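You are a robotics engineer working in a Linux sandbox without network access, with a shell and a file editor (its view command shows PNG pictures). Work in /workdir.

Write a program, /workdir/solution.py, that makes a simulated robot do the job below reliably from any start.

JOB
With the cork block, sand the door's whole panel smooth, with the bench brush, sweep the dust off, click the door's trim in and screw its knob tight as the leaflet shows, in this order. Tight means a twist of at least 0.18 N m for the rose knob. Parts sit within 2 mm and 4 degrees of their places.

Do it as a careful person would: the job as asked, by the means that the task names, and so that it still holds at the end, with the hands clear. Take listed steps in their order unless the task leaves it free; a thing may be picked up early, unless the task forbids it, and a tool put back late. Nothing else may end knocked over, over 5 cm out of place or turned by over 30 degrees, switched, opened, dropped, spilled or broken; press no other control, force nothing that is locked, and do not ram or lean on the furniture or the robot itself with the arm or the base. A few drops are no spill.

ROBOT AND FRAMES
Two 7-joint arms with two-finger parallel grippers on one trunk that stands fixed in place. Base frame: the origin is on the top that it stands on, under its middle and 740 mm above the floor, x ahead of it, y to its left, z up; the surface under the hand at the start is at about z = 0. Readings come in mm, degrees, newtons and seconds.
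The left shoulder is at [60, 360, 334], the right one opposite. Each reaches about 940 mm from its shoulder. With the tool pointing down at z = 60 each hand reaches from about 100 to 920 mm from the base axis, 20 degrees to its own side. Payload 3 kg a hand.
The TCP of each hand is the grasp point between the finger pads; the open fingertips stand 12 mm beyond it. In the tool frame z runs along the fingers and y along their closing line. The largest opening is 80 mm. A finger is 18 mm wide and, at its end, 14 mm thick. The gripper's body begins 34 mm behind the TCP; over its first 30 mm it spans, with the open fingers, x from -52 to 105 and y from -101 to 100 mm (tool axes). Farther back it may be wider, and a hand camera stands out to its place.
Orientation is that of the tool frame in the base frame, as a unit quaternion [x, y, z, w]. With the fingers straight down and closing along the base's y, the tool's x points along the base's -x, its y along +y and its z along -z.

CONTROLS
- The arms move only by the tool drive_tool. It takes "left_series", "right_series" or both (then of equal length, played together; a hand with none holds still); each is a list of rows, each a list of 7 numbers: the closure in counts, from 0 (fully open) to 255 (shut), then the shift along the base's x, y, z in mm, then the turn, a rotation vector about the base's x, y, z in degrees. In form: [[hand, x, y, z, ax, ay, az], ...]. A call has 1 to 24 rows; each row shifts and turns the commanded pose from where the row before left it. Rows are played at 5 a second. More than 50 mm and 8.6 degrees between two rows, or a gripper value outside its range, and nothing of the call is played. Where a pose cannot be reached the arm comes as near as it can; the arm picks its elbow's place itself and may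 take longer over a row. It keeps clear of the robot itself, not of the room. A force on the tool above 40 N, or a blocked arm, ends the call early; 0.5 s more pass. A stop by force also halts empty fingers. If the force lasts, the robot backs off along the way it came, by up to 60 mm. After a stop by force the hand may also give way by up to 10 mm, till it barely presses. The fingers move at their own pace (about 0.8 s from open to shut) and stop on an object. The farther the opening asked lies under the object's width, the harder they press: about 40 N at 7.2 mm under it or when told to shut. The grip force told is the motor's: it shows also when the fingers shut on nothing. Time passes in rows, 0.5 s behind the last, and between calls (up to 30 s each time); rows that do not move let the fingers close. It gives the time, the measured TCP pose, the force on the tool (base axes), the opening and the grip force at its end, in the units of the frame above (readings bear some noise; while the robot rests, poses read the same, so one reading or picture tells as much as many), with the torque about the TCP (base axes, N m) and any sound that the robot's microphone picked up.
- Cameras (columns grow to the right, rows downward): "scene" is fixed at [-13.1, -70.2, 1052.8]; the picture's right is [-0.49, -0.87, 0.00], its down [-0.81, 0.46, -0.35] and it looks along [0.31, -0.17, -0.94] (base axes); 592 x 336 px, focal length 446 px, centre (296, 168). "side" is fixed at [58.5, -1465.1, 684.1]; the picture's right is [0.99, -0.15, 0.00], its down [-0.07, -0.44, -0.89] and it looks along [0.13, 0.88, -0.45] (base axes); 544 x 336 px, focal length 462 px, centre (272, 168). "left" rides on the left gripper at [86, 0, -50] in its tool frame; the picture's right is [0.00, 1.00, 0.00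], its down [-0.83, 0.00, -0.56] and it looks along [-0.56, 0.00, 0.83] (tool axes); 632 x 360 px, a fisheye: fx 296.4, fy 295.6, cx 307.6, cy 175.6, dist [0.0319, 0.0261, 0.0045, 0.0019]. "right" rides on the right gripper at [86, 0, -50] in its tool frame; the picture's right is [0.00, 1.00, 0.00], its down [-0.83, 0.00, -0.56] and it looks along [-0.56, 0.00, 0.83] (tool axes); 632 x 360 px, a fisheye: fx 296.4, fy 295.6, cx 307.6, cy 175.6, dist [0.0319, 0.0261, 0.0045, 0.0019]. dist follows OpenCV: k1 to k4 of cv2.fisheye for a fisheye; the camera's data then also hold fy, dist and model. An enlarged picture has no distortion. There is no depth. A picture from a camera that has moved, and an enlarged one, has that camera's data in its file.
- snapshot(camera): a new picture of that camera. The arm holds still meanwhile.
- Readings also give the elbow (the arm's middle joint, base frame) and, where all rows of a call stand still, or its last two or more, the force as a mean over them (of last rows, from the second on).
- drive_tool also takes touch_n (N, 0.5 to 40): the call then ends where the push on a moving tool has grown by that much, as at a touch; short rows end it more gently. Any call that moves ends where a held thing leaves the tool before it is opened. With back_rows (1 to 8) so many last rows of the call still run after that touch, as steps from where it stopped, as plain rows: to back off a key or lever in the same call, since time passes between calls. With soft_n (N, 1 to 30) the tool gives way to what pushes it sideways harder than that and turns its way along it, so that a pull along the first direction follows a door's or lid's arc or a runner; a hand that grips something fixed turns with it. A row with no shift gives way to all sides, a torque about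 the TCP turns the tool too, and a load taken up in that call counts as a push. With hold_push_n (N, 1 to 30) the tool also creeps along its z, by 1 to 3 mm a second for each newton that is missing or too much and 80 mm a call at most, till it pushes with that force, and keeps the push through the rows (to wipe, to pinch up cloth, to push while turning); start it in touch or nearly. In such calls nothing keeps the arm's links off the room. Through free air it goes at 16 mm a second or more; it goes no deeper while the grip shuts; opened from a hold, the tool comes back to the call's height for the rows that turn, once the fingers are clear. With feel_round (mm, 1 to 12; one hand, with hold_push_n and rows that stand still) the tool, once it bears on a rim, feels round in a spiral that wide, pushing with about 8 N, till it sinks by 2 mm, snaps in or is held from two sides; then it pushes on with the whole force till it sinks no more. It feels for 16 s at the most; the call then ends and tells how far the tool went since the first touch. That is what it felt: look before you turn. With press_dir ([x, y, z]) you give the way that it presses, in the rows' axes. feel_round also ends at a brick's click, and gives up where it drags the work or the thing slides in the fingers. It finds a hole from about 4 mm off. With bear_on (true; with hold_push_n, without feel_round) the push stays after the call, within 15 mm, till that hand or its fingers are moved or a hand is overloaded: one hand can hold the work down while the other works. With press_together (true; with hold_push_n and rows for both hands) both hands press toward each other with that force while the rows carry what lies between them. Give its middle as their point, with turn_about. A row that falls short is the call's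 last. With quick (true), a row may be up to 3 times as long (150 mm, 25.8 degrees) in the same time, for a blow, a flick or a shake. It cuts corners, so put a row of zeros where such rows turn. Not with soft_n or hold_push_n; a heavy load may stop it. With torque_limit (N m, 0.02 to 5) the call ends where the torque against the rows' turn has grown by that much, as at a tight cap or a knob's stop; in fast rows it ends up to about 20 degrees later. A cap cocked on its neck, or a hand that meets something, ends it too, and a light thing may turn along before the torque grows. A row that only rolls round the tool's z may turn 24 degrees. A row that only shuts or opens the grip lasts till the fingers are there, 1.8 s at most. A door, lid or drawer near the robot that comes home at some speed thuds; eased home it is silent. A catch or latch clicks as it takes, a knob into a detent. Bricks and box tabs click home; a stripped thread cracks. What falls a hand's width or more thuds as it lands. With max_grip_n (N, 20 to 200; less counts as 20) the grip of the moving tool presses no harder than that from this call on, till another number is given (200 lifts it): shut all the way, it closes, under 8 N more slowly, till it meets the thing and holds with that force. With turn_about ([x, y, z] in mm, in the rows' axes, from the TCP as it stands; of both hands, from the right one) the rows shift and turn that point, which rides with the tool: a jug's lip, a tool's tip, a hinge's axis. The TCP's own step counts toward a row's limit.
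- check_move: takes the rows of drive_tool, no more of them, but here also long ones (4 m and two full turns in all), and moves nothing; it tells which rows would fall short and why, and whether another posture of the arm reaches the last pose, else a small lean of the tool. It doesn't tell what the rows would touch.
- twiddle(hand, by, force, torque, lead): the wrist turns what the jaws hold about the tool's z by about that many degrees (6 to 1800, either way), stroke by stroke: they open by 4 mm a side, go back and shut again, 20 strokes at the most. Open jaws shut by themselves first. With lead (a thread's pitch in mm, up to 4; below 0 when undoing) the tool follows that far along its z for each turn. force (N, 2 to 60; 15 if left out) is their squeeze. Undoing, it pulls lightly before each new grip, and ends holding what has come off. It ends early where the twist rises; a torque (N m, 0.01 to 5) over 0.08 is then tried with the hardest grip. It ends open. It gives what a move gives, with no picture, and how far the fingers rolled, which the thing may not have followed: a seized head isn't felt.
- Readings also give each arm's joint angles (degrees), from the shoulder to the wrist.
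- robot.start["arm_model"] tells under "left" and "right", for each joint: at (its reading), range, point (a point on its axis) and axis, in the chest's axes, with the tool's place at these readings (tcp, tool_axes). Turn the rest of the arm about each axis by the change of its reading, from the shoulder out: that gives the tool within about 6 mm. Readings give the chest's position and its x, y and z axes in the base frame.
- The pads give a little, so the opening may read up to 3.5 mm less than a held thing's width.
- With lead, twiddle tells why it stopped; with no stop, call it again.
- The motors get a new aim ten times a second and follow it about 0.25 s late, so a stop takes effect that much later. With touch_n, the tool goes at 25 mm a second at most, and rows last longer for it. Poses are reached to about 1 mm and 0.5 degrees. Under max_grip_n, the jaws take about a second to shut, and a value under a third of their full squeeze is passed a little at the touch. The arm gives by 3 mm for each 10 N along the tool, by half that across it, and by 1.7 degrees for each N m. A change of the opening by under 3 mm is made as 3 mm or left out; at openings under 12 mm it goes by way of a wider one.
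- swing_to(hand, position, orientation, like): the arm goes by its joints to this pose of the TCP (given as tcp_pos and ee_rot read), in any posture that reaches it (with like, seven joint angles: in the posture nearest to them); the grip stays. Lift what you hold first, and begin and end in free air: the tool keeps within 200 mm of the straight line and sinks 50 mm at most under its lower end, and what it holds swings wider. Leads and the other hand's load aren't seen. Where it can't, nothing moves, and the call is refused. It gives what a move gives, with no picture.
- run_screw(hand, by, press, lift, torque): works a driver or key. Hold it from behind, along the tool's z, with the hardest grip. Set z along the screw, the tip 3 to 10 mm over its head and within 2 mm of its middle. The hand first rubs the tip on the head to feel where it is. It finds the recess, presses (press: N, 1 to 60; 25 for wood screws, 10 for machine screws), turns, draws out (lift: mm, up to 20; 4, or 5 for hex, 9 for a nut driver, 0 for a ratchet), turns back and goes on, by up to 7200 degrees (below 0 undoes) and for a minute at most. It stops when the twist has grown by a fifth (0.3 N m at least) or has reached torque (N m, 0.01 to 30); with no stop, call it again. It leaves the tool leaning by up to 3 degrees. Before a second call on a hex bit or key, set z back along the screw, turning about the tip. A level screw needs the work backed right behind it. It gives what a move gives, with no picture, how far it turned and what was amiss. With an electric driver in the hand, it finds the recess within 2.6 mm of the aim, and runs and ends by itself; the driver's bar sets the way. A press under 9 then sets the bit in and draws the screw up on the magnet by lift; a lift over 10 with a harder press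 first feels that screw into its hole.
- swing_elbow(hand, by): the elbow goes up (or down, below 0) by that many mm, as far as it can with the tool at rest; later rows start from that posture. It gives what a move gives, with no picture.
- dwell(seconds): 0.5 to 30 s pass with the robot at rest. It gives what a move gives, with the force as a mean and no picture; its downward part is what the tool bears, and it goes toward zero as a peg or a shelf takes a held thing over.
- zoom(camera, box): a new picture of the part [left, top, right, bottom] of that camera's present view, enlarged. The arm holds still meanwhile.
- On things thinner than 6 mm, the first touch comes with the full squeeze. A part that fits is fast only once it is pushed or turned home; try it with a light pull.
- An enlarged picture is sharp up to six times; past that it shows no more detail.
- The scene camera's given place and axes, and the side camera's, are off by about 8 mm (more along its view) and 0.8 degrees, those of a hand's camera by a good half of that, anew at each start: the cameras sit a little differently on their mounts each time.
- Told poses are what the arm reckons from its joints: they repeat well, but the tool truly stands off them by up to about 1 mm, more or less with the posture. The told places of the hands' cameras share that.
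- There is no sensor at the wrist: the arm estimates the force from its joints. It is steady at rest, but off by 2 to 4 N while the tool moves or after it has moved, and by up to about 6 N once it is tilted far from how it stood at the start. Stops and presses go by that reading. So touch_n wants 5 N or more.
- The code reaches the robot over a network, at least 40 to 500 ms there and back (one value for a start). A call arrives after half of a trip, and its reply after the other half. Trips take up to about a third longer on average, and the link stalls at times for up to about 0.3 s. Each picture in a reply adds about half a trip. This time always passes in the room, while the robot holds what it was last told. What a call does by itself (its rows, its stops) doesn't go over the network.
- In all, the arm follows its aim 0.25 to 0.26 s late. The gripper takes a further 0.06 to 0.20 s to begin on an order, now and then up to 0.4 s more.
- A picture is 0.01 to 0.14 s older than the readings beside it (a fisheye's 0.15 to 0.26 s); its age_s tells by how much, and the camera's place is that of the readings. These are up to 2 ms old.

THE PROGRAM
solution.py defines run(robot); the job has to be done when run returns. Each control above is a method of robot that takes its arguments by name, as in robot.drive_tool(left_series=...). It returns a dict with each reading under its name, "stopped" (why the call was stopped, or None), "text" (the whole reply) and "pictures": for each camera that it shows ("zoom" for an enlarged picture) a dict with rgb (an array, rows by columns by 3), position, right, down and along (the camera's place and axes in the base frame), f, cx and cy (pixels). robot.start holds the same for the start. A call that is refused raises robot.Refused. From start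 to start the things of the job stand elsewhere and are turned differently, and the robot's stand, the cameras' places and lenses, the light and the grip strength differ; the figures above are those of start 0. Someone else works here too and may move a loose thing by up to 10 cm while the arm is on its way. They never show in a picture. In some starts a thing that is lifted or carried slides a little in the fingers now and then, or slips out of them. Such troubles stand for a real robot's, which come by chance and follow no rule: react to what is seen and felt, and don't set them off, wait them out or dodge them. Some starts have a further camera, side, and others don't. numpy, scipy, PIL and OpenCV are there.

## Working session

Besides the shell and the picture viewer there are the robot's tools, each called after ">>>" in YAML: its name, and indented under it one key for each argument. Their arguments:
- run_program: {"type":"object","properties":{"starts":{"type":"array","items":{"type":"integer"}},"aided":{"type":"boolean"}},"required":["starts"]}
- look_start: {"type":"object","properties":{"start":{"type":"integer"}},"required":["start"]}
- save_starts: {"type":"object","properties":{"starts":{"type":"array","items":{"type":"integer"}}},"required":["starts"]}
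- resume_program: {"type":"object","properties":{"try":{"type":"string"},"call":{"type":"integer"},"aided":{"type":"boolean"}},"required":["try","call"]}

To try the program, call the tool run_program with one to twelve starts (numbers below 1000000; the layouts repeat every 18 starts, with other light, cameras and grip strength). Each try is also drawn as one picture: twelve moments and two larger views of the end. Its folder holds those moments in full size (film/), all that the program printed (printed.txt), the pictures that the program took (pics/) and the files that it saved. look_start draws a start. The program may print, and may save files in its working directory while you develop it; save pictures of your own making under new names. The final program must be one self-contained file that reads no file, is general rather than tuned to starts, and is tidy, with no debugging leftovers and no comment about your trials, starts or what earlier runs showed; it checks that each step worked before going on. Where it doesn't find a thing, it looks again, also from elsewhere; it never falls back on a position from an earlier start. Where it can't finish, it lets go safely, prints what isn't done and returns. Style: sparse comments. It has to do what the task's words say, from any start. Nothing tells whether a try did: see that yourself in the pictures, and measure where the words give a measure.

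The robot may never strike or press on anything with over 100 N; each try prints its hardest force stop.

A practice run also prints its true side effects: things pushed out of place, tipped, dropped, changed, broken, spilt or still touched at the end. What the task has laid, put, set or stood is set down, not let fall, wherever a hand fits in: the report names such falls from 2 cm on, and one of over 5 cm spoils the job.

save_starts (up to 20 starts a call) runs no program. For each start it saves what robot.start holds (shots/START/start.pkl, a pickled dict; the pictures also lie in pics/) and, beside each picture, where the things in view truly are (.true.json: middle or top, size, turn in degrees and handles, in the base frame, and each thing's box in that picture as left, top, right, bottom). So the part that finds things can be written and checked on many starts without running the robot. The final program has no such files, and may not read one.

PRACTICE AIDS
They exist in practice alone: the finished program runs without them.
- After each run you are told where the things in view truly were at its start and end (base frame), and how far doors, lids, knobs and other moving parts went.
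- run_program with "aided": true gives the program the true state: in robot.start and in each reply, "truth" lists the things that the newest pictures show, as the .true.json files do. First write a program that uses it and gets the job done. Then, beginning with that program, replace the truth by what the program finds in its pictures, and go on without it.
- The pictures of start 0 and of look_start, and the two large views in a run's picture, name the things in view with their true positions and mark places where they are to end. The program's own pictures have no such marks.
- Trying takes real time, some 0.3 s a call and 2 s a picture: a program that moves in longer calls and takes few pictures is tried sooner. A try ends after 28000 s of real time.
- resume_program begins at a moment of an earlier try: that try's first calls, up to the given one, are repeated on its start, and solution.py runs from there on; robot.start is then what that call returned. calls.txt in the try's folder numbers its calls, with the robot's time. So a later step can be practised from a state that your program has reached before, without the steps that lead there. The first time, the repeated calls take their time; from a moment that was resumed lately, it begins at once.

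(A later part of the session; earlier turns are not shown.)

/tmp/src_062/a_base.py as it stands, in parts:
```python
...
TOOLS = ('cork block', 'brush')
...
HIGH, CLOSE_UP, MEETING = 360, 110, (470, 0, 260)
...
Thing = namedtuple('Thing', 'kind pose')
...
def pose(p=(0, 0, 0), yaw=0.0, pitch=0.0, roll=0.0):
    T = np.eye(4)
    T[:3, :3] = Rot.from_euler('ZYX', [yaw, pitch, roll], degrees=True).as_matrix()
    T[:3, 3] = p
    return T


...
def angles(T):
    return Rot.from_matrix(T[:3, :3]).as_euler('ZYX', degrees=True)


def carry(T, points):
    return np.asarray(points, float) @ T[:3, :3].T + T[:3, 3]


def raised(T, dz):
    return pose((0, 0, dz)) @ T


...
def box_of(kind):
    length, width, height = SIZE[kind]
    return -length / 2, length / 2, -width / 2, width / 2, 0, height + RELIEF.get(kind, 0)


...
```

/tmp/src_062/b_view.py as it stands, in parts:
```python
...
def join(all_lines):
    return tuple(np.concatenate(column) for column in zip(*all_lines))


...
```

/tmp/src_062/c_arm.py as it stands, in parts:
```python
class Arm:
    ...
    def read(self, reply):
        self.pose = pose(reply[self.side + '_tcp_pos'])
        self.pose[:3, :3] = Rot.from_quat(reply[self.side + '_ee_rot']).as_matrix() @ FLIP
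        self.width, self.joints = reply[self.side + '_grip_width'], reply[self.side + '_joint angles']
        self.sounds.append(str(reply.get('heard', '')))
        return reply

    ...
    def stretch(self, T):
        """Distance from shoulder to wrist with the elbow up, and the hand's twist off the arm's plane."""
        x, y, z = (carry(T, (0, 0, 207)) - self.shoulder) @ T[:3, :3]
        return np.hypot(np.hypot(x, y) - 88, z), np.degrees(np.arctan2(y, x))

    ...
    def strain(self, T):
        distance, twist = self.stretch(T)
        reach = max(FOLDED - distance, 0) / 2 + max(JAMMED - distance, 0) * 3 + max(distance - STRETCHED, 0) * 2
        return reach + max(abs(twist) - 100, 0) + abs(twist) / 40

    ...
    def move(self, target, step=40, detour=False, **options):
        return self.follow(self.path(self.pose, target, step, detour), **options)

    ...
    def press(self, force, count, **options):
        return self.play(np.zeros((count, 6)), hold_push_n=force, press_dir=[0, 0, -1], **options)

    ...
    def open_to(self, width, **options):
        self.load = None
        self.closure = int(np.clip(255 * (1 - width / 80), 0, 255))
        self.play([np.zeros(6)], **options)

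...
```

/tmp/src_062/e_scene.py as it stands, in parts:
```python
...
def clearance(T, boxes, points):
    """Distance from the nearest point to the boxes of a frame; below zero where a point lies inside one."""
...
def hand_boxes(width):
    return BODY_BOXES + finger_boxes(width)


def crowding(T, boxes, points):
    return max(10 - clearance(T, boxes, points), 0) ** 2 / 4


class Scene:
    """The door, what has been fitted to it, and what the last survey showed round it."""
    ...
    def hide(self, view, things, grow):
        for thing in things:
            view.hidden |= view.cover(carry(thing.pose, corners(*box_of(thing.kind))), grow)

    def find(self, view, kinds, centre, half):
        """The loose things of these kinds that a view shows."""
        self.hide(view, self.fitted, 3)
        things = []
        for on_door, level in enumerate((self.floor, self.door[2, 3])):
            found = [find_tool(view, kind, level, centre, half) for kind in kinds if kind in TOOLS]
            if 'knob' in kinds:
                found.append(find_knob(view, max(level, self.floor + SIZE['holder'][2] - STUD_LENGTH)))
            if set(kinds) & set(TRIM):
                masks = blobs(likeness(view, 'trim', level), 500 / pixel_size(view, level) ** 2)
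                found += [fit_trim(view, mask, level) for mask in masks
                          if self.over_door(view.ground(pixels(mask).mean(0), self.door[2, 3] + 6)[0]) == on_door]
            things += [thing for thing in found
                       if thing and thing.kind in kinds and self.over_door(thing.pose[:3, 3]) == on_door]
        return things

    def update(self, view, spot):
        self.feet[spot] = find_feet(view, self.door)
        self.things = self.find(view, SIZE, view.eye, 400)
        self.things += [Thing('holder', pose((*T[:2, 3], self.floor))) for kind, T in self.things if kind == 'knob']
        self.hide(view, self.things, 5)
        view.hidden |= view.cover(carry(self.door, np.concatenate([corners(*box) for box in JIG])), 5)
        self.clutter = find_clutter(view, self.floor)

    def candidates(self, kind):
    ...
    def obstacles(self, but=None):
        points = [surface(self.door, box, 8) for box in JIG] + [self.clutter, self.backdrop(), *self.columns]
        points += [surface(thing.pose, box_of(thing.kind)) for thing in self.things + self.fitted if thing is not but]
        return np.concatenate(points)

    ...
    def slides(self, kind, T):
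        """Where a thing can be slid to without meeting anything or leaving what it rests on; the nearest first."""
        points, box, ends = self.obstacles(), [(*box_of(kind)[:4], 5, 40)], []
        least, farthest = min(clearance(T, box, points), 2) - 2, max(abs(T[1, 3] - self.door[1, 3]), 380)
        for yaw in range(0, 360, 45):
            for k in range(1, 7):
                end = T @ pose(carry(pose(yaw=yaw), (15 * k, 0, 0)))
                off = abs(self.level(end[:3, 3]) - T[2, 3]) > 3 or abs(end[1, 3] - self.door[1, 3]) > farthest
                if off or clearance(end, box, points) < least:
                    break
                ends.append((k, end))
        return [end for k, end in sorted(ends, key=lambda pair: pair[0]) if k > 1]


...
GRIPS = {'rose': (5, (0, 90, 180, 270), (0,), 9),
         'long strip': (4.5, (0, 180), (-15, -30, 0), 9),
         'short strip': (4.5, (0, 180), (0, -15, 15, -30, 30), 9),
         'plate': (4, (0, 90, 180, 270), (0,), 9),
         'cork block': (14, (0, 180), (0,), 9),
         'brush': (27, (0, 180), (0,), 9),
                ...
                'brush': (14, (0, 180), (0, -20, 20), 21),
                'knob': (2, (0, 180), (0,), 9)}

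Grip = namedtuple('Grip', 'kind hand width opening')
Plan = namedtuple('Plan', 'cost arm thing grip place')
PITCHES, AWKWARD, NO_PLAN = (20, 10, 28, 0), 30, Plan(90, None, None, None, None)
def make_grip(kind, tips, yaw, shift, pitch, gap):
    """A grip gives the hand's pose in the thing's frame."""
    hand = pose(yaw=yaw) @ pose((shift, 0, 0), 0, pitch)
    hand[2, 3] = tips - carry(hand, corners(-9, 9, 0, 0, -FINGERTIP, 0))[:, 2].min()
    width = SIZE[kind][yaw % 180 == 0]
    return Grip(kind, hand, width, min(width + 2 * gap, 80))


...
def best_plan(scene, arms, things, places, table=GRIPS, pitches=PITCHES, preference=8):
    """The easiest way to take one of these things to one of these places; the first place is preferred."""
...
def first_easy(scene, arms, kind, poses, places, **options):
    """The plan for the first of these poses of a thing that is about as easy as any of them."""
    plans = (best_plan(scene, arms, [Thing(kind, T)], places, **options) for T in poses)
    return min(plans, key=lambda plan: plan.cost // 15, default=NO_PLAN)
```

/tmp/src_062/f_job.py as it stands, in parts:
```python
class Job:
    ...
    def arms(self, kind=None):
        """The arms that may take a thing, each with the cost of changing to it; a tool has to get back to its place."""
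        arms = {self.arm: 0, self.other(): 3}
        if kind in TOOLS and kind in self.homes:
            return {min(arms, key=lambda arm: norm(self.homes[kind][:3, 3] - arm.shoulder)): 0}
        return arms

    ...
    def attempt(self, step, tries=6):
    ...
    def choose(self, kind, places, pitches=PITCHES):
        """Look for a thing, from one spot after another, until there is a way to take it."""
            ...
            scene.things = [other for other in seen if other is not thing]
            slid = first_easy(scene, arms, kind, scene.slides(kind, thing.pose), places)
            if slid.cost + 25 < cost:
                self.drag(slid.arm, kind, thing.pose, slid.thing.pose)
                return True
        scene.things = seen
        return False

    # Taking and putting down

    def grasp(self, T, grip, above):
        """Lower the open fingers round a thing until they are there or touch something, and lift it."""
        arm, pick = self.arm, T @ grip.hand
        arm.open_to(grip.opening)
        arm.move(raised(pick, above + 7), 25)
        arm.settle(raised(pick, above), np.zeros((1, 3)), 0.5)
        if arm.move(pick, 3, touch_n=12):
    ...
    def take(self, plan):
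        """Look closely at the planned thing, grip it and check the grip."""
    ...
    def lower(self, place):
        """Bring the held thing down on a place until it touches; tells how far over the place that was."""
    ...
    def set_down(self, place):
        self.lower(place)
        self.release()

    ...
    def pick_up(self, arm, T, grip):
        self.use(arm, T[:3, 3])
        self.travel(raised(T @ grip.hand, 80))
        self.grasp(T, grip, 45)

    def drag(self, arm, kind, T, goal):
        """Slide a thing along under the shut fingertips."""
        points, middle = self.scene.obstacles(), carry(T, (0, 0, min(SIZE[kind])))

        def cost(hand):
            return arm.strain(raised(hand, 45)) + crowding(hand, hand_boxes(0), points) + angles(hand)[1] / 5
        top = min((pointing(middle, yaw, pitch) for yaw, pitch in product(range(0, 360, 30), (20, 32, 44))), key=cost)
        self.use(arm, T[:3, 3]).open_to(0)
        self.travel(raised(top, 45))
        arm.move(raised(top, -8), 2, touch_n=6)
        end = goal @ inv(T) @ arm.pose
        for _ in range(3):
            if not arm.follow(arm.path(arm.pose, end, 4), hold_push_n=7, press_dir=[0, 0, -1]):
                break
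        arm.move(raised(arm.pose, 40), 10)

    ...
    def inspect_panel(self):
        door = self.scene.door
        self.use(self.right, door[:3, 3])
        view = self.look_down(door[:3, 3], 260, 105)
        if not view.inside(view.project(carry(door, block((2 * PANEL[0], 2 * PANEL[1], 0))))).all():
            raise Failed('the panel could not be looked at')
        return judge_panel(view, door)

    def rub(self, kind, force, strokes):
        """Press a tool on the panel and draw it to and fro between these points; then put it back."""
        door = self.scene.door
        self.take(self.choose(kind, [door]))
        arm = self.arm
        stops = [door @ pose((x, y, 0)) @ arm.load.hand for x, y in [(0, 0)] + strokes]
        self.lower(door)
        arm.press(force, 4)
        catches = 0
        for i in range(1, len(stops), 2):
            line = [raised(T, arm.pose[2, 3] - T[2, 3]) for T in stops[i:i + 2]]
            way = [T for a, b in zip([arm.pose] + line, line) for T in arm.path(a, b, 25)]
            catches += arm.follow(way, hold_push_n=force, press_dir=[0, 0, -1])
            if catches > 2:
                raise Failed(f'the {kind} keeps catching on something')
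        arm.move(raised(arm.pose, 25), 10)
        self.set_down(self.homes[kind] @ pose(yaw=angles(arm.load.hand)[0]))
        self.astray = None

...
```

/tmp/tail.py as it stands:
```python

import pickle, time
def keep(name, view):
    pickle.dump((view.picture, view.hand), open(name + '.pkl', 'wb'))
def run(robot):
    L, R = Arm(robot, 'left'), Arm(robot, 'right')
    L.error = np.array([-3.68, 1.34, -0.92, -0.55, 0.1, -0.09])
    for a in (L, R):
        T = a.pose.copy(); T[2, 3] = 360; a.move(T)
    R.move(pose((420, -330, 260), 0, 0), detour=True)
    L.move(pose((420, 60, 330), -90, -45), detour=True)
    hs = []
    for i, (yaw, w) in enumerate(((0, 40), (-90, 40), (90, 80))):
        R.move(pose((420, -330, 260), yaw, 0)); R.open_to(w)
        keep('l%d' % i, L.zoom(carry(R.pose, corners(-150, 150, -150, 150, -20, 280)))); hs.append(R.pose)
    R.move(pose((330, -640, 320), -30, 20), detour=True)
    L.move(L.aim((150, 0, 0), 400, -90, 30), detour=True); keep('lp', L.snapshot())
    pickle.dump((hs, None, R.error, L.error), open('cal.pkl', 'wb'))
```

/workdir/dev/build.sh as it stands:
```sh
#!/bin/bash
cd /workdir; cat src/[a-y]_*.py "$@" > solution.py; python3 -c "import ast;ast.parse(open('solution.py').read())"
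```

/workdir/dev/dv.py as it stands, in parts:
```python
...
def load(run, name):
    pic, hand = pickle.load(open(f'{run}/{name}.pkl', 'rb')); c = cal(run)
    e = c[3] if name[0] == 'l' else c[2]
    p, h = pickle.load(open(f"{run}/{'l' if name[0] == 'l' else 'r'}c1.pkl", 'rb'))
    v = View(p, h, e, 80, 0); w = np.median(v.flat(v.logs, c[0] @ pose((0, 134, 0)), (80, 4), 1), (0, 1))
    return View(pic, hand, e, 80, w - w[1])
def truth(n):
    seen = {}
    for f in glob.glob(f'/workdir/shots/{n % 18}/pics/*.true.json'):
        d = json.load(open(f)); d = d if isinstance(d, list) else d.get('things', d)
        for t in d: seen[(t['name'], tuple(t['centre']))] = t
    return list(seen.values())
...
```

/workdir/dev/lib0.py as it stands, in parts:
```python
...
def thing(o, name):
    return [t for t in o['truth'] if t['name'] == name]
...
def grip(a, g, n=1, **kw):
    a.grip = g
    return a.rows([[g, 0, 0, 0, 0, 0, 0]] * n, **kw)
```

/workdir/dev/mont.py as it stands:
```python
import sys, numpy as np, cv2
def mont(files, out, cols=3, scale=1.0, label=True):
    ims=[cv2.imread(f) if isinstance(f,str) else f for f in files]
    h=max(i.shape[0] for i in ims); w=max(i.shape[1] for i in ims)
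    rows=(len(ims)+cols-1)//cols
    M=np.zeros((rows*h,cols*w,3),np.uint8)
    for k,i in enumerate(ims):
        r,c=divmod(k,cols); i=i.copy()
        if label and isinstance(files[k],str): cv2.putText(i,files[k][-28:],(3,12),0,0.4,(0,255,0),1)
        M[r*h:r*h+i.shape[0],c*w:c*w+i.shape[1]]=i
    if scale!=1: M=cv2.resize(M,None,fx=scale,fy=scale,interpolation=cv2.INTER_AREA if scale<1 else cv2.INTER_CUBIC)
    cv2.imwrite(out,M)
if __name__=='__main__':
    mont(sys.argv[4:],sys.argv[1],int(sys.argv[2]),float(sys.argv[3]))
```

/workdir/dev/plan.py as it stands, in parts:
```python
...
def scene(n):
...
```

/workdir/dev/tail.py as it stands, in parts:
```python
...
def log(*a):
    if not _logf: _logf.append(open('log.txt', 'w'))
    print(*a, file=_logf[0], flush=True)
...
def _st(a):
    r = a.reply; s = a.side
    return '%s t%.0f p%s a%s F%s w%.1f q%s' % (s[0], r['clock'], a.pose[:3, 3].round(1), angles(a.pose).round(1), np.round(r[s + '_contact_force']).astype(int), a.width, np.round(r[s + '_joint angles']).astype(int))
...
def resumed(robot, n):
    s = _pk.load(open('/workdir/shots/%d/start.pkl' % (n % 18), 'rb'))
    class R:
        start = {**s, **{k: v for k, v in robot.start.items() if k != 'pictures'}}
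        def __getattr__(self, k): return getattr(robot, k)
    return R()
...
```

```bash
cd /workdir && cat > dev/exp15.py <<'E'

def _wrapall():
    f = Arm.follow
    def g(self, poses, **o):
        import sys
        r = f(self, poses, **o)
        fr = sys._getframe(1); names = []
        while fr: names.append(fr.f_code.co_name); fr = fr.f_back
        if 'drag' in names: log('     drag-move to', poses[-1][:3, 3].round(), angles(poses[-1]).round(), o, r, _st(self), 'stretch %.0f %.0f' % self.stretch(self.pose))
        return r
    Arm.follow = g
_wrapall()
def run(robot):
    job = Job(resumed(robot, START))
    job.right.open_to(80); job.right.move(raised(job.right.pose, 20))
    print(job.attempt(job.find_door, 1))
    job.dusty_contrast = 0.01
    print(job.attempt(job.sweep, TRIES))
START, TRIES = 81, 1
E
dev/build.sh dev/tail.py dev/exp15.py; cat dev/lg.sh
```

```text
#!/bin/bash
sed -E 's/stopped in row ([0-9]+) \([a-z]+ hand\): the force on the tool/row \1/; s/\(the readings are.*measured one//; s/changed by as much.*tool got/touch/' "$@" | cut -c1-${W:-190}
```

>>> resume_program:
  try: "062_start81"
  call: 95
  aided: true

```text
start 81: the program ran to its end; ended at 325 s after 79 calls; force stops 0; side effects: none; picture: runs/063_start81/film.png
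truly, at the start (base frame, mm): cork block middle [309.0, -590.0, 20.0], turned 17.0 degrees; rough door paint middle [335.0, -284.0, 31.0], turned -90.0 degrees; bench brush middle [161.0, -609.0, 25.0], turned 29.0 degrees; door dust middle [335.0, -284.0, 31.0], turned -90.0 degrees; leaf backplate middle [561.0, -619.0, 6.0], turned -88.0 degrees; corner rose middle [404.0, 117.0, 10.0], turned -91.0 degrees; corner rose middle [353.0, 88.0, 10.0], turned -122.0 degrees; corner rose middle [532.0, 65.0, 10.0], turned -101.0 degrees; corner rose middle [519.0, 11.0, 10.0], turned -68.0 degrees; long beading strip middle [365.0, -73.0, 8.0], turned -5.0 degrees; long beading strip middle [346.0, -13.0, 8.0], turned 4.0 degrees; short beading strip middle [259.0, 36.0, 8.0], turned -92.0 degrees; short beading strip middle [244.0, 90.0, 8.0], turned -76.0 degrees; rose knob middle [496.0, -539.0, 33.0], turned -76.0 degrees; knob holder middle [496.0, -539.0, 13.0], turned -76.0 degrees; door leaflet middle [590.0, -245.0, 133.0], turned -96.0 degrees
truly, at the end (base frame, mm): cork block middle [311.0, -590.0, 20.0], turned 17.0 degrees; rough door paint middle [335.0, -284.0, 31.0], turned -90.0 degrees; bench brush middle [113.0, -598.0, 18.0], turned 31.0 degrees; door dust middle [335.0, -284.0, 31.0], turned -90.0 degrees; leaf backplate middle [561.0, -619.0, 6.0], turned -88.0 degrees; corner rose middle [404.0, 117.0, 10.0], turned -91.0 degrees; corner rose middle [353.0, 88.0, 10.0], turned -122.0 degrees; corner rose middle [532.0, 65.0, 10.0], turned -101.0 degrees; corner rose middle [519.0, 11.0, 10.0], turned -68.0 degrees; long beading strip middle [365.0, -73.0, 8.0], turned -5.0 degrees; long beading strip middle [346.0, -13.0, 8.0], turned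 4.0 degrees; short beading strip middle [259.0, 36.0, 8.0], turned -92.0 degrees; short beading strip middle [244.0, 90.0, 8.0], turned -76.0 degrees; rose knob middle [496.0, -539.0, 33.0], turned -76.0 degrees; foam roller middle [385.0, 570.0, 50.0], turned 0.0 degrees; knob holder middle [496.0, -539.0, 13.0], turned -76.0 degrees
True
Trouble: no brush was seen that can be taken
False
```

```bash
cd /workdir && W=260 dev/lg.sh runs/063_start81/log.txt; ls runs/063_start81
```

```text
== call 2 t183 g
    swing l t219 p[209.6   8.3 360. ] a[-79.8  20.1   0.2] F[-1 -2  0] w80.0 q[ 58 -18  10 131  -1  86 -13]
door [ 334.09 -283.72   29.99] [0.06 0.12 0.  ] [ 4.58  5.41  6.94 -0.15 -0.07  0.16] [ 1.84  0.11 -3.04  0.26 -0.3  -0.47]
== call 36 t232 sweep
    swing l t242 p[339.7 620.5 359.9] a[30.3 19.7  0.2] F[-1 -2 -1] w80.0 q[-51 -18   9 131  -2  86 -12]
    swing r t244 p[ 375.1 -576.3  359.4] a[-21.7  19.9  -0.2] F[ 0 -2  3] w79.6 q[-45 -18  12 131  -1  86 -13]
    swing r t256 p[441.1  36.2 390.2] a[ 0.3 33.8  0.1] F[2 0 1] w79.6 q[ 20  16  21  89  16 101  41]
    swing l t276 p[372.1 140.7 359.7] a[-48.1  20.1   0. ] F[ 0 -1 -1] w80.0 q[ 26 -18  10 131  -1  86 -13]
    swing r t287 p[ 320.  -639.8  360.1] a[-34.4  20.    0.1] F[ 4 -2  3] w79.6 q[-57 -18  10 131  -1  86 -13]
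     drag-move to [  99. -569.   96.] [-90.  32.   0.] {} False r t300 p[  98.3 -567.7   96.5] a[-89.9  32.    0. ] F[ 2 -2  4] w0.0 q[-74  -7  -8 168   4  50   4] stretch 246 7
     drag-move to [  99. -569.   43.] [-90.  32.   0.] {'touch_n': 6} True r t305 p[  98.6 -568.3   64.9] a[-89.8  32.    0.1] F[ 1 -3  2] w0.0 q[-73   2  -8 167   7  43   2] stretch 250 7
     drag-move to [ 136. -633.   65.] [-90.  32.   0.] {'hold_push_n': 7, 'press_dir': [0, 0, -1]} False r t309 p[ 136.6 -633.    58.6] a[-89.8  32.    0.1] F[ 3 -4  1] w0.0 q[-71  10  -6 155  11  47   3] stretch 320 11
     drag-move to [ 137. -633.   99.] [-90.  32.   0.] {} False r t311 p[ 136.8 -632.4   98.5] a[-89.8  31.8   0.1] F[ 2 -1  1] w0.0 q[-70   2  -7 156   8  54   5] stretch 314 12
  dragged [  99. -570.   -0.] [ 136. -635.   -0.] r t311 p[ 136.8 -632.4   98.5] a[-89.8  31.8   0.1] F[ 2 -1  1] w0.0 q[-70   2  -7 156   8  54   5]
TROUBLE Failed('no brush was seen that can be taken') r t323 p[ 505.9 -544.   390.3] a[-0.1 34.1 -0. ] F[ 0 -1  2] w79.7 q[-34   8  18  98 -12 107 -16]
001_calibrate.pkl
002_calibrate.pkl
003_calibrate.pkl
004_calibrate.pkl
005_calibrate.pkl
006_calibrate.pkl
007_calibrate.pkl
008_calibrate.pkl
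009_calibrate.pkl
010_calibrate.pkl
011_survey.pkl
012_survey.pkl
013_survey.pkl
014_survey.pkl
015_survey.pkl
016_survey.pkl
017_survey.pkl
018_survey.pkl
calls.txt
film
film.png
log.txt
pics
printed.txt
solution.py
state_002.pkl
state_036.pkl
```

```bash
cd /workdir && cat dev/dv.py | head -40; ls shots/3 shots/3/pics 2>/dev/null | head -20; python - <<'E'
import json,glob
f=glob.glob('/workdir/shots/3/**/*scene*.true.json',recursive=True)[0]
print(f); print(open(f).read()[:700])
E
```

```text
import sys, glob, pickle, json
import numpy as np, cv2
sys.path.insert(0, '/workdir/dev')
from mont import mont
exec(''.join(open(f).read() for f in sorted(glob.glob('/workdir/src/[a-y]_*.py'))))
np.set_printoptions(precision=2, suppress=True, linewidth=170)
RUNS = ['runs/017_start0', 'runs/017_start7'] + ['runs/018_start%d' % i for i in (2, 4, 8, 9, 12, 13, 16, 5)]
def cal(run): return pickle.load(open(run + '/cal.pkl', 'rb'))
def load(run, name):
    pic, hand = pickle.load(open(f'{run}/{name}.pkl', 'rb')); c = cal(run)
    e = c[3] if name[0] == 'l' else c[2]
    p, h = pickle.load(open(f"{run}/{'l' if name[0] == 'l' else 'r'}c1.pkl", 'rb'))
    v = View(p, h, e, 80, 0); w = np.median(v.flat(v.logs, c[0] @ pose((0, 134, 0)), (80, 4), 1), (0, 1))
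    return View(pic, hand, e, 80, w - w[1])
def truth(n):
    seen = {}
    for f in glob.glob(f'/workdir/shots/{n % 18}/pics/*.true.json'):
        d = json.load(open(f)); d = d if isinstance(d, list) else d.get('things', d)
        for t in d: seen[(t['name'], tuple(t['centre']))] = t
    return list(seen.values())
def bgr(v): return v.rgb[..., ::-1].copy()
def kept(f):
    pic, hand, (error, width, white), extra = pickle.load(open(glob.glob(f)[0], 'rb'))
    return View(pic, hand, error, width, white), extra
shots/3:
pics
start.pkl

shots/3/pics:
000_left.json
000_left.png
000_left.true.json
000_right.json
000_right.png
000_right.true.json
000_scene.json
000_scene.png
000_scene.true.json
000_side.json
000_side.png
000_side.true.json
/workdir/shots/3/pics/000_scene.true.json
{"time_s": 0.0, "things": [{"name": "cork block", "centre": [208.0, -550.0, 20.0], "size": [96.0, 54.0, 40.0], "yaw": -24.0, "tilt": 0, "foot_top_z": [0.0, 40.0], "box": [405, 128, 437, 172]}, {"name": "rough door paint", "centre": [335.0, -284.0, 31.0], "size": [180.0, 105.0, 1.0], "yaw": -90.0, "tilt": 0, "foot_top_z": [30.0, 31.0], "box": [267, 130, 344, 197]}, {"name": "bench brush", "centre": [245.0, -667.0, 25.0], "size": [104.0, 36.0, 50.0], "yaw": 16.0, "tilt": 0, "foot_top_z": [0.0, 50.0], "box": [431, 94, 469, 133]}, {"name": "door dust", "centre": [335.0, -284.0, 31.0], "size": [180.0, 105.0, 1.0], "yaw": -90.0, "tilt": 0, "foot_top_z": [30.0, 31.0], "box": [269, 166, 307, 193]}, 
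```

View /workdir/runs/062_start81/pics/000_side.png

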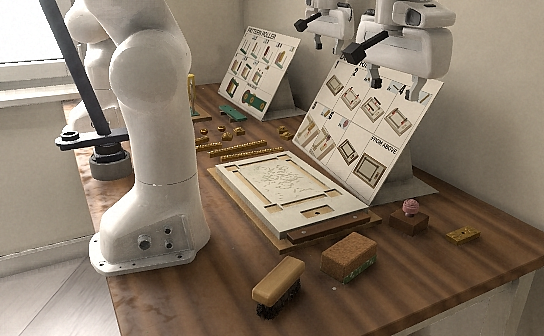

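```bash
cd /workdir && cat > /tmp/e9.py <<'E'
import sys
exec(open('/workdir/dev/dv.py').read())
from multiprocessing import Pool
st=pickle.load(open(sorted(glob.glob('runs/054_start49/state_*.pkl'))[2],'rb'))
NAMES={'cork block':'cork block','bench brush':'brush','leaf backplate':'plate','corner rose':'rose','long beading strip':'long strip','short beading strip':'short strip','rose knob':'knob','knob holder':'holder'}
def build(n):
    class R: start=pickle.load(open(f"shots/{n}/start.pkl",'rb'))
    job=Job(R()); sc=job.scene=Scene(st['scene']['door'],[job.left.shoulder,job.right.shoulder]); sc.feet=st['scene']['feet']
    sc.things=[Thing(NAMES[t['name']],pose((*t['centre'][:2],8 if t['name']=='rose knob' else 0),t['yaw'])) for t in truth(n) if t['name'] in NAMES]
    return job,sc
def rolled(job,sc,th):
    best=(90,None); obs=sc.obstacles(but=th); arm=job.right
    for yaw,pitch,roll in product((0,180),(0,10,20,28),(-30,-20,-10,10,20,30)):
        g=make_grip(th.kind,GRIPS[th.kind][0],yaw,0,pitch,9); pick=th.pose@g.hand@pose(roll=roll)
        c=max(arm.strain(raised(pick,dz)) for dz in (0,CLOSE_UP))+abs(roll)/3+abs(pitch-17)/10
        if c<best[0]:
            c+=max(crowding(raised(pick,dz),hand_boxes(w),obs) for dz,w in ((0,g.opening+10),(50,80),(CLOSE_UP,80)))
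            if c<best[0]: best=(round(c),(yaw,pitch,roll))
    return best
def one(n):
    job,sc=build(n); rng=np.random.default_rng(n); out=[]; allth=sc.things; tot=0
    for kind in TOOLS:
        th0=[t for t in allth if t.kind==kind][0]; rest=[t for t in allth if t is not th0]
        for a in range(0,360,30):
          for d in (60,100):
            T=pose(carry(pose(yaw=a),(d,0,0)))@th0.pose; sc.things=rest
            if clearance(T,[(*box_of(kind)[:4],0,40)],sc.obstacles())<2 or T[1,3]<-730: continue
            tot+=1; th=Thing(kind,T); sc.things=rest+[th]
            p=best_plan(sc,{job.right:0},[th],[sc.door])
            if p.cost>AWKWARD:
                r=rolled(job,sc,th); sc.things=rest
                sl=sc.slides(kind,T); lw=[E for E in sl if abs(carry(inv(T),E[:3,3])[1])<1]
                a1=first_easy(sc,{job.right:0},kind,sl,[sc.door]); a2=first_easy(sc,{job.right:0},kind,lw,[sc.door])
                out.append(f"{n} {kind[:5]} {T[:2,3].round()} {angles(T)[0]:.0f} direct {p.cost:.0f} roll {r} any {a1.cost:.0f} {a1.thing and carry(inv(T),a1.thing.pose[:3,3])[:2].round()} length {a2.cost:.0f} {a2.thing and a2.thing.pose[:2,3].round()}")
    return tot,out
if __name__=='__main__':
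    with Pool(6) as P: res=P.map(one,range(18))
    print(sum(r[0] for r in res)); print('\n'.join(l for r in res for l in r[1]))
E
nproc; OMP_NUM_THREADS=1 timeout 550 python /tmp/e9.py
```

```text
2
402
0 cork  [ 185. -575.] 10 direct 31 roll (61, (0, 28, -10)) any 7 [30.  0.] length 7 [ 215. -570.]
1 cork  [ 285. -590.] 4 direct 75 roll (69, (0, 20, -20)) any 4 [21. 21.] length 10 [ 225. -594.]
2 cork  [ 237. -612.] 18 direct 75 roll (67, (0, 10, 10)) any 14 [21. 21.] length 9 [ 209. -621.]
3 cork  [ 108. -550.] -24 direct 39 roll (9, (0, 28, 20)) any 12 [30.  0.] length 12 [ 135. -562.]
3 cork  [ 295. -600.] -24 direct 75 roll (50, (0, 10, -10)) any 8 [21. 21.] length 4 [ 253. -582.]
4 cork  [ 148. -535.] 28 direct 90 roll (22, (0, 28, 30)) any 38 [ -0. -75.] length 90 None
4 cork  [ 128. -500.] 28 direct 90 roll (90, None) any 89 [  0. -90.] length 90 None
4 cork  [ 126. -557.] 28 direct 90 roll (49, (180, 28, -10)) any 23 [ 53. -53.] length 90 None
4 cork  [  91. -537.] 28 direct 90 roll (13, (180, 28, -30)) any 90 None length 90 None
4 cork  [ 118. -587.] 28 direct 90 roll (33, (180, 28, -10)) any 21 [-53. -53.] length 90 None
4 cork  [  78. -587.] 28 direct 90 roll (7, (180, 28, -10)) any 20 [  0. -75.] length 84 [  -1. -629.]
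4 cork  [ 126. -617.] 28 direct 90 roll (16, (180, 28, -10)) any 23 [-21. -21.] length 19 [ 206. -575.]
4 cork  [  91. -637.] 28 direct 55 roll (5, (180, 20, -10)) any 18 [ -0. -30.] length 45 [  65. -651.]
5 cork  [ 159. -506.] -6 direct 90 roll (17, (0, 28, 20)) any 40 [  0. -60.] length 90 None
5 cork  [ 137. -528.] -6 direct 90 roll (76, (0, 0, 30)) any 25 [45.  0.] length 25 [ 182. -533.]
5 cork  [ 102. -508.] -6 direct 90 roll (28, (0, 28, 30)) any 21 [  0. -90.] length 69 [ 162. -514.]
5 cork  [ 129. -558.] -6 direct 75 roll (37, (0, 0, 30)) any 13 [90.  0.] length 13 [ 219. -567.]
5 cork  [  89. -558.] -6 direct 90 roll (12, (0, 20, 30)) any 14 [ -0. -90.] length 27 [ 179. -567.]
5 cork  [ 137. -588.] -6 direct 90 roll (76, (0, 10, 10)) any 30 [-30.   0.] length 30 [ 107. -585.]
5 cork  [ 219. -610.] -6 direct 76 roll (43, (0, 0, 10)) any 13 [ 0. 30.] length 14 [ 264. -615.]
5 brush [ 162. -607.] -9 direct 71 roll (20, (0, 10, 30)) any 9 [-21. -21.] length 2 [ 251. -621.]
6 cork  [ 228. -592.] 10 direct 76 roll (68, (0, 20, -10)) any 14 [32. 32.] length 5 [ 184. -600.]
6 cork  [ 332. -592.] 10 direct 71 roll (58, (0, 28, -20)) any 2 [30.  0.] length 2 [ 362. -587.]
7 cork  [ 194. -618.] -10 direct 74 roll (49, (0, 0, 10)) any 12 [ 0. 30.] length 2 [ 283. -634.]
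7 cork  [ 251. -620.] -10 direct 60 roll (58, (0, 28, -30)) any 2 [30.  0.] length 2 [ 281. -625.]
7 brush [ 281. -627.] -8 direct 57 roll (19, (0, 10, 30)) any 3 [-21. -21.] length 2 [ 340. -635.]
9 cork  [ 222. -640.] 17 direct 57 roll (49, (180, 20, -20)) any 2 [30.  0.] length 2 [ 251. -631.]
9 brush [ 248. -559.] 29 direct 62 roll (53, (180, 10, -10)) any 13 [-30.   0.] length 13 [ 221. -574.]
9 brush [ 191. -557.] 29 direct 72 roll (9, (0, 20, 20)) any 11 [-64. -64.] length 90 None
9 brush [ 161. -549.] 29 direct 90 roll (12, (0, 20, 30)) any 10 [ -0. -75.] length 90 None
9 brush [ 131. -557.] 29 direct 90 roll (10, (180, 28, -20)) any 11 [ -0. -90.] length 90 None
9 brush [ 111. -522.] 29 direct 90 roll (30, (180, 28, -30)) any 75 [  0. -90.] length 90 None
9 brush [ 109. -579.] 29 direct 90 roll (9, (180, 20, -20)) any 10 [ -0. -90.] length 90 None
9 brush [  74. -559.] 29 direct 90 roll (9, (180, 28, -20)) any 38 [  0. -90.] length 90 None
9 brush [ 101. -609.] 29 direct 90 roll (5, (180, 20, -10)) any 12 [  0. -60.] length 59 [  22. -653.]
9 brush [  61. -609.] 29 direct 90 roll (5, (180, 20, -10)) any 22 [ -0. -60.] length 53 [ -18. -653.]
9 brush [ 109. -639.] 29 direct 45 roll (5, (180, 20, -10)) any 12 [ 32. -32.] length 23 [ 175. -603.]
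9 brush [  74. -659.] 29 direct 31 roll (5, (180, 20, -10)) any 37 [30. -0.] length 37 [ 101. -644.]
10 cork  [ 231. -600.] -8 direct 48 roll (48, (0, 0, 10)) any 5 [21. 21.] length 2 [ 201. -596.]
10 cork  [ 335. -600.] -8 direct 75 roll (48, (0, 10, -10)) any 2 [30.  0.] length 2 [ 365. -604.]
10 brush [ 339. -636.] 8 direct 41 roll (12, (0, 20, 30)) any 2 [-21. -21.] length 9 [ 294. -642.]
11 cork  [ 283. -542.] -6 direct 55 roll (39, (0, 10, 10)) any 8 [-21. -21.] length 11 [ 193. -533.]
11 cork  [ 144. -522.] -6 direct 90 roll (12, (0, 20, 30)) any 12 [ 32. -32.] length 90 None
11 cork  [ 261. -624.] -6 direct 74 roll (50, (0, 10, -10)) any 12 [ 0. 30.] length 4 [ 231. -621.]
11 cork  [ 283. -602.] -6 direct 30 roll (35, (0, 20, -10)) any 4 [21. 21.] length 12 [ 238. -597.]
11 cork  [ 318. -622.] -6 direct 78 roll (50, (0, 0, -10)) any 7 [ 0. 30.] length 4 [ 228. -613.]
11 brush [ 270. -629.] -9 direct 63 roll (14, (0, 20, 30)) any 2 [30.  0.] length 2 [ 300. -634.]
11 brush [ 213. -631.] -9 direct 50 roll (20, (0, 10, 30)) any 2 [-21. -21.] length 2 [ 154. -622.]
12 cork  [ 273. -580.] -4 direct 32 roll (40, (0, 10, -10)) any 13 [-21.  21.] length 10 [ 243. -578.]
12 cork  [ 143. -528.] -4 direct 90 roll (12, (0, 20, 30)) any 11 [ 32. -32.] length 90 None
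12 cork  [ 123. -493.] -4 direct 90 roll (34, (0, 28, 30)) any 8 [ 64. -64.] length 90 None
12 cork  [ 121. -550.] -4 direct 90 roll (10, (0, 28, 20)) any 11 [ 32. -32.] length 11 [ 181. -554.]
12 cork  [  86. -530.] -4 direct 90 roll (14, (0, 28, 30)) any 8 [ 64. -64.] length 18 [ 176. -536.]
12 cork  [ 113. -580.] -4 direct 37 roll (9, (0, 20, 20)) any 15 [30.  0.] length 15 [ 143. -582.]
12 cork  [  73. -580.] -4 direct 90 roll (9, (0, 28, 20)) any 14 [ 32. -32.] length 12 [ 148. -585.]
13 cork  [ 155. -541.] -5 direct 33 roll (9, (0, 28, 20)) any 12 [30.  0.] length 12 [ 185. -544.]
14 cork  [ 151. -531.] -5 direct 68 roll (9, (0, 28, 20)) any 14 [ 21. -21.] length 10 [ 196. -535.]
14 cork  [ 116. -511.] -5 direct 90 roll (16, (0, 28, 30)) any 11 [ 53. -53.] length 75 [ 161. -515.]
14 cork  [ 103. -561.] -5 direct 90 roll (9, (0, 28, 20)) any 12 [ 32. -32.] length 13 [ 163. -566.]
15 cork  [ 307. -616.] -10 direct 74 roll (62, (0, 20, -30)) any 4 [30.  0.] length 4 [ 337. -621.]
16 cork  [ 255. -545.] -2 direct 53 roll (51, (0, 10, 10)) any 13 [-30.   0.] length 13 [ 225. -544.]
16 cork  [ 255. -605.] -2 direct 77 roll (61, (0, 10, 10)) any 4 [ 0. 30.] length 13 [ 195. -603.]
16 brush [ 322. -639.] 14 direct 34 roll (19, (0, 10, 30)) any 6 [-30.   0.] length 6 [ 293. -646.]
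17 cork  [ 297. -607.] 1 direct 76 roll (47, (0, 10, -10)) any 4 [ 0. 30.] length 10 [ 342. -606.]
17 brush [ 365. -621.] 9 direct 32 roll (19, (0, 10, 30)) any 15 [-30.  -0.] length 15 [ 335. -626.]
```

```bash
cd /workdir && python - <<'E'
import re
p='src/f_job.py'; s=open(p).read()
old=s[s.index("        for thing in things:\n            scene.things = [other for other in seen"):s.index("    # Taking and putting down")]
new='''        for thing in things:
            scene.things = [other for other in seen if other is not thing]
            ends = scene.slides(kind, thing.pose)
            if kind == 'brush':
                if self.lift_aslant(thing.pose, ends, cost):
                    return True
                # Pulled sideways, it would fall over.
                ends = [T for T in ends if abs(carry(inv(thing.pose), T[:3, 3])[1]) < 1]
            slid = first_easy(scene, arms, kind, ends, places)
            if slid.cost + 25 < cost:
                self.drag(slid.arm, kind, thing.pose, slid.thing.pose)
                return True
        scene.things = seen
        return False

    def lift_aslant(self, T, places, cost):
        """Move the brush to one of these places with the hand leaning over; it tips to suit the closing fingers."""
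        tipped = [T @ pose((0, 0, 45), roll=roll) @ pose((0, 0, -42)) for roll in (13, -13, 26, -26)]
        plan = first_easy(self.scene, self.arms('brush'), 'brush', tipped, places, table=ASLANT_GRIPS)
        if plan.cost + 25 > cost:
            return False
        self.pick_up(plan.arm, plan.thing.pose, plan.grip)
        del self.homes['brush']
        self.set_down(plan.place)
        return True

'''
s=s.replace(old,new)
s=s.replace("""        arm.move(raised(top, -8), 2, touch_n=6)
        end = goal""","""        arm.move(raised(top, -8), 2, touch_n=6)
        self.astray = kind
        end = goal""")
open(p,'w').write(s)
p='src/e_scene.py'; s=open(p).read()
s=s.replace("""                'knob': (2, (0, 180), (0,), 9)}
""","""                'knob': (2, (0, 180), (0,), 9)}
ASLANT_GRIPS = {'brush': (27, (0, 180), (0,), 19)}
""")
open(p,'w').write(s)
E
cat > /tmp/e10.py <<'E'
exec(open('/tmp/e9.py').read().split('def rolled')[0])
import time
def one(n):
    job,sc=build(n); out=[]; allth=sc.things; tot=0; kind='brush'
    th0=[t for t in allth if t.kind==kind][0]; rest=[t for t in allth if t is not th0]
    for a in range(0,360,30):
        for d in (60,100):
            T=pose(carry(pose(yaw=a),(d,0,0)))@th0.pose; sc.things=rest
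            if clearance(T,[(*box_of(kind)[:4],0,40)],sc.obstacles())<2 or T[1,3]<-730: continue
            tot+=1; th=Thing(kind,T); sc.things=rest+[th]
            p=best_plan(sc,{job.right:0},[th],[sc.door])
            if p.cost>AWKWARD:
                sc.things=rest; t0=time.time(); ends=sc.slides(kind,T)
                tipped = [T @ pose((0, 0, 45), roll=roll) @ pose((0, 0, -42)) for roll in (13, -13, 26, -26)]
                q=first_easy(sc,{job.right:0},kind,tipped,ends,table=ASLANT_GRIPS); t0=time.time()-t0
                again=q.arm and best_plan(sc,{job.right:0},[Thing(kind,q.place)],[sc.door]).cost
                lw=[E for E in ends if abs(carry(inv(T),E[:3,3])[1])<1]; a2=first_easy(sc,{job.right:0},kind,lw,[sc.door])
                out.append(f"{n} {T[:2,3].round()} {angles(T)[0]:.0f} direct {p.cost:.0f} aslant {q.cost:.0f} {q.arm and (angles(q.thing.pose)[2].round(), angles(q.grip.hand).round(), q.grip.opening, q.place[:2,3].round(), round(again))} length {a2.cost:.0f} {t0:.1f}s".replace('np.float64','').replace('array',''))
    return tot,out
if __name__=='__main__':
    with Pool(2) as P: res=P.map(one,range(18))
    print(sum(r[0] for r in res)); print('\n'.join(l for r in res for l in r[1]))
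E
OMP_NUM_THREADS=1 timeout 550 python /tmp/e10.py
```

```text
241
5 [ 162. -607.] -9 direct 71 aslant 12 ((26.0), ([ 0., 20.,  0.]), 74, ([ 251., -621.]), 2) length 2 0.2s
7 [ 281. -627.] -8 direct 57 aslant 11 ((26.0), ([ 0., 20.,  0.]), 74, ([ 370., -640.]), 1) length 2 0.3s
9 [ 248. -559.] 29 direct 62 aslant 73 ((13.0), ([ 0., 28.,  0.]), 74, ([ 219., -551.]), 24) length 13 0.2s
9 [ 191. -557.] 29 direct 72 aslant 12 ((26.0), ([180.,  20.,   0.]), 74, ([ 166., -644.]), 11) length 90 0.2s
9 [ 161. -549.] 29 direct 90 aslant 13 ((26.0), ([180.,  28.,   0.]), 74, ([ 136., -636.]), 23) length 90 0.2s
9 [ 131. -557.] 29 direct 90 aslant 12 ((26.0), ([180.,  20.,   0.]), 74, ([ 106., -644.]), 34) length 90 0.2s
9 [ 111. -522.] 29 direct 90 aslant 88 ((26.0), ([180.,  28.,   0.]), 74, ([  86., -609.]), 90) length 90 0.2s
9 [ 109. -579.] 29 direct 90 aslant 11 ((26.0), ([180.,  20.,   0.]), 74, ([  88., -651.]), 30) length 90 0.3s
9 [  74. -559.] 29 direct 90 aslant 11 ((26.0), ([180.,  20.,   0.]), 74, ([  50., -646.]), 59) length 90 0.2s
9 [ 101. -609.] 29 direct 90 aslant 11 ((13.0), ([180.,  20.,   0.]), 74, ([  22., -653.]), 59) length 59 0.3s
9 [  61. -609.] 29 direct 90 aslant 11 ((13.0), ([180.,  20.,   0.]), 74, ([ -18., -653.]), 53) length 53 0.3s
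9 [ 109. -639.] 29 direct 45 aslant 4 ((13.0), ([180.,  28.,   0.]), 74, ([ 135., -624.]), 57) length 23 0.3s
9 [  74. -659.] 29 direct 31 aslant 3 ((13.0), ([180.,  20.,   0.]), 74, ([ 101., -644.]), 37) length 37 0.2s
10 [ 339. -636.] 8 direct 41 aslant 11 ((26.0), ([ 0., 20.,  0.]), 74, ([ 363., -654.]), 2) length 9 0.3s
11 [ 270. -629.] -9 direct 63 aslant 3 ((26.0), ([ 0., 20.,  0.]), 74, ([ 300., -634.]), 2) length 2 0.2s
11 [ 213. -631.] -9 direct 50 aslant 12 ((26.0), ([ 0., 20.,  0.]), 74, ([ 302., -645.]), 2) length 2 0.3s
16 [ 322. -639.] 14 direct 34 aslant 5 ((26.0), ([ 0., 20.,  0.]), 74, ([ 293., -646.]), 6) length 6 0.3s
17 [ 365. -621.] 9 direct 32 aslant 12 ((26.0), ([ 0., 20.,  0.]), 74, ([ 389., -639.]), 2) length 15 0.3s
```

```bash
cd /workdir && sed -i 's/\[sc.door\]/[sc.door,sc.door@pose(yaw=180)]/g' /tmp/e9.py /tmp/e10.py && OMP_NUM_THREADS=1 timeout 280 python /tmp/e10.py;  OMP_NUM_THREADS=1 timeout 280 python /tmp/e9.py | grep -E "cork" | sed -E 's/roll .* any/any/; s/length.*//' | awk '{ if ($0 ~ /any ([3-9][0-9])/) print }'; python - <<'E'
exec(open('/tmp/e9.py').read().split('def rolled')[0])
for n in range(18):
    job,sc=build(n); o=[]
    for kind in TOOLS:
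        th=[t for t in sc.things if t.kind==kind]
        a=best_plan(sc,{job.right:0},th,[sc.door]); b=best_plan(sc,{job.right:0},th,[sc.door,sc.door@pose(yaw=180)])
        o+=[round(a.cost),round(b.cost),angles(b.grip.hand)[:2].round()]
    print(n,o)
E
```

```text
241
5 [ 162. -607.] -9 direct 71 aslant 12 ((26.0), ([ 0., 20.,  0.]), 74, ([ 251., -621.]), 2) length 2 0.2s
7 [ 281. -627.] -8 direct 57 aslant 11 ((26.0), ([ 0., 20.,  0.]), 74, ([ 370., -640.]), 1) length 2 0.3s
9 [ 248. -559.] 29 direct 62 aslant 73 ((13.0), ([ 0., 28.,  0.]), 74, ([ 219., -551.]), 24) length 13 0.2s
9 [ 191. -557.] 29 direct 72 aslant 12 ((26.0), ([180.,  20.,   0.]), 74, ([ 166., -644.]), 10) length 28 0.2s
9 [ 161. -549.] 29 direct 90 aslant 13 ((26.0), ([180.,  28.,   0.]), 74, ([ 136., -636.]), 11) length 29 0.2s
9 [ 131. -557.] 29 direct 90 aslant 12 ((26.0), ([180.,  20.,   0.]), 74, ([ 106., -644.]), 10) length 27 0.3s
9 [ 111. -522.] 29 direct 90 aslant 88 ((26.0), ([180.,  28.,   0.]), 74, ([  86., -609.]), 17) length 27 0.2s
9 [ 109. -579.] 29 direct 53 aslant 11 ((26.0), ([180.,  20.,   0.]), 74, ([  88., -651.]), 10) length 13 0.3s
9 [  74. -559.] 29 direct 89 aslant 11 ((26.0), ([180.,  20.,   0.]), 74, ([  50., -646.]), 10) length 10 0.2s
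10 [ 339. -636.] 8 direct 41 aslant 11 ((26.0), ([ 0., 20.,  0.]), 74, ([ 363., -654.]), 2) length 9 0.3s
11 [ 270. -629.] -9 direct 63 aslant 3 ((26.0), ([ 0., 20.,  0.]), 74, ([ 300., -634.]), 2) length 2 0.2s
11 [ 213. -631.] -9 direct 50 aslant 12 ((26.0), ([ 0., 20.,  0.]), 74, ([ 302., -645.]), 2) length 2 0.3s
16 [ 322. -639.] 14 direct 34 aslant 5 ((26.0), ([ 0., 20.,  0.]), 74, ([ 293., -646.]), 6) length 6 0.3s
17 [ 365. -621.] 9 direct 32 aslant 12 ((26.0), ([ 0., 20.,  0.]), 74, ([ 389., -639.]), 2) length 15 0.4s
4 cork  [ 128. -500.] 28 direct 90 any 31 [-64. -64.] 
5 cork  [ 159. -506.] -6 direct 90 any 40 [  0. -60.] 
5 cork  [ 137. -588.] -6 direct 90 any 30 [-30.   0.] 
0 [2, 2, array([ 0., 20.]), 2, 2, array([ 0., 20.])]
1 [5, 5, array([ 0., 20.]), 2, 2, array([ 0., 20.])]
2 [4, 4, array([ 0., 10.]), 2, 2, array([ 0., 20.])]
3 [12, 12, array([ 0., 28.]), 2, 2, array([ 0., 20.])]
4 [67, 67, array([ 0., 28.]), 2, 2, array([ 0., 20.])]
5 [27, 27, array([ 0., 20.]), 2, 2, array([ 0., 20.])]
6 [7, 7, array([ 0., 10.]), 1, 1, array([ 0., 20.])]
7 [1, 1, array([ 0., 20.]), 2, 2, array([ 0., 20.])]
8 [8, 8, array([ 0., 20.]), 2, 2, array([ 0., 20.])]
9 [2, 2, array([ 0., 20.]), 39, 21, array([180.,  28.])]
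10 [4, 4, array([ 0., 10.]), 2, 2, array([ 0., 20.])]
11 [11, 11, array([ 0., 20.]), 2, 2, array([ 0., 20.])]
12 [5, 5, array([ 0., 28.]), 2, 2, array([ 0., 20.])]
13 [2, 2, array([ 0., 20.]), 2, 2, array([ 0., 20.])]
14 [3, 3, array([ 0., 28.]), 1, 1, array([ 0., 20.])]
15 [1, 1, array([ 0., 20.]), 2, 2, array([ 0., 20.])]
16 [7, 7, array([ 0., 20.]), 2, 2, array([ 0., 20.])]
17 [11, 11, array([ 0., 10.]), 2, 2, array([ 0., 20.])]
```

```bash
cd /workdir && cp /tmp/src_062/*.py src/ && python - <<'E'
p='src/f_job.py'; s=open(p).read()
s=s.replace("""        arm.move(raised(top, -8), 2, touch_n=6)
        end = goal""","""        arm.move(raised(top, -8), 2, touch_n=6)
        self.astray = kind
        end = goal""")
old=s[s.index("        door = self.scene.door\n        self.take(self.choose(kind, [door]))"):s.index("        arm.press(force, 4)\n        catches")]
new='''        plan = self.choose(kind, [self.scene.door @ pose(yaw=yaw) for yaw in (0, 180)])
        self.take(plan)
        arm = self.arm
        stops = [plan.place @ pose((x, y, 0)) @ arm.load.hand for x, y in [(0, 0)] + strokes]
        self.lower(plan.place)
'''
s=s.replace(old,new)
open(p,'w').write(s)
p='src/e_scene.py'; s=open(p).read()
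s=s.replace("""        for yaw in range(0, 360, 45):
            for k in range(1, 7):""","""        # Pulled sideways, the brush would fall over.
        for yaw in range(0, 360, 180 if kind == 'brush' else 45):
            for k in range(1, 7):""")
open(p,'w').write(s)
E
diff -r /tmp/src_062 src; dev/build.sh dev/tail.py dev/exp15.py
```

```text
diff -r /tmp/src_062/e_scene.py src/e_scene.py
102c102,103
<         for yaw in range(0, 360, 45):
---
>         # Pulled sideways, the brush would fall over.
>         for yaw in range(0, 360, 180 if kind == 'brush' else 45):
diff -r /tmp/src_062/f_job.py src/f_job.py
273a274
>         self.astray = kind
375,376c376,377
<         door = self.scene.door
<         self.take(self.choose(kind, [door]))
---
>         plan = self.choose(kind, [self.scene.door @ pose(yaw=yaw) for yaw in (0, 180)])
>         self.take(plan)
378,379c379,380
<         stops = [door @ pose((x, y, 0)) @ arm.load.hand for x, y in [(0, 0)] + strokes]
<         self.lower(door)
---
>         stops = [plan.place @ pose((x, y, 0)) @ arm.load.hand for x, y in [(0, 0)] + strokes]
>         self.lower(plan.place)
```

>>> resume_program:
  try: "062_start81"
  call: 95
  aided: true

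```text
start 81: the program ran to its end; ended at 388 s after 101 calls; force stops 0; side effects: none; picture: runs/064_start81/film.png
truly, at the start (base frame, mm): cork block middle [309.0, -590.0, 20.0], turned 17.0 degrees; rough door paint middle [335.0, -284.0, 31.0], turned -90.0 degrees; bench brush middle [161.0, -609.0, 25.0], turned 29.0 degrees; door dust middle [335.0, -284.0, 31.0], turned -90.0 degrees; leaf backplate middle [561.0, -619.0, 6.0], turned -88.0 degrees; corner rose middle [404.0, 117.0, 10.0], turned -91.0 degrees; corner rose middle [353.0, 88.0, 10.0], turned -122.0 degrees; corner rose middle [532.0, 65.0, 10.0], turned -101.0 degrees; corner rose middle [519.0, 11.0, 10.0], turned -68.0 degrees; long beading strip middle [365.0, -73.0, 8.0], turned -5.0 degrees; long beading strip middle [346.0, -13.0, 8.0], turned 4.0 degrees; short beading strip middle [259.0, 36.0, 8.0], turned -92.0 degrees; short beading strip middle [244.0, 90.0, 8.0], turned -76.0 degrees; rose knob middle [496.0, -539.0, 33.0], turned -76.0 degrees; knob holder middle [496.0, -539.0, 13.0], turned -76.0 degrees; door leaflet middle [590.0, -245.0, 133.0], turned -96.0 degrees
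truly, at the end (base frame, mm): cork block middle [311.0, -590.0, 20.0], turned 17.0 degrees; rough door paint middle [335.0, -284.0, 31.0], turned -90.0 degrees; bench brush middle [53.0, -593.0, 25.0], turned 31.0 degrees; door dust middle [335.0, -284.0, 31.0], turned -90.0 degrees; leaf backplate middle [561.0, -619.0, 6.0], turned -88.0 degrees; corner rose middle [404.0, 117.0, 10.0], turned -91.0 degrees; corner rose middle [353.0, 88.0, 10.0], turned -122.0 degrees; corner rose middle [532.0, 65.0, 10.0], turned -101.0 degrees; corner rose middle [519.0, 11.0, 10.0], turned -68.0 degrees; long beading strip middle [365.0, -73.0, 8.0], turned -5.0 degrees; long beading strip middle [346.0, -13.0, 8.0], turned 4.0 degrees; short beading strip middle [259.0, 36.0, 8.0], turned -92.0 degrees; short beading strip middle [244.0, 90.0, 8.0], turned -76.0 degrees; rose knob middle [496.0, -539.0, 33.0], turned -76.0 degrees; door leaflet middle [590.0, -245.0, 133.0], turned -96.0 degrees; foam roller middle [385.0, 570.0, 50.0], turned 0.0 degrees
True
True
```

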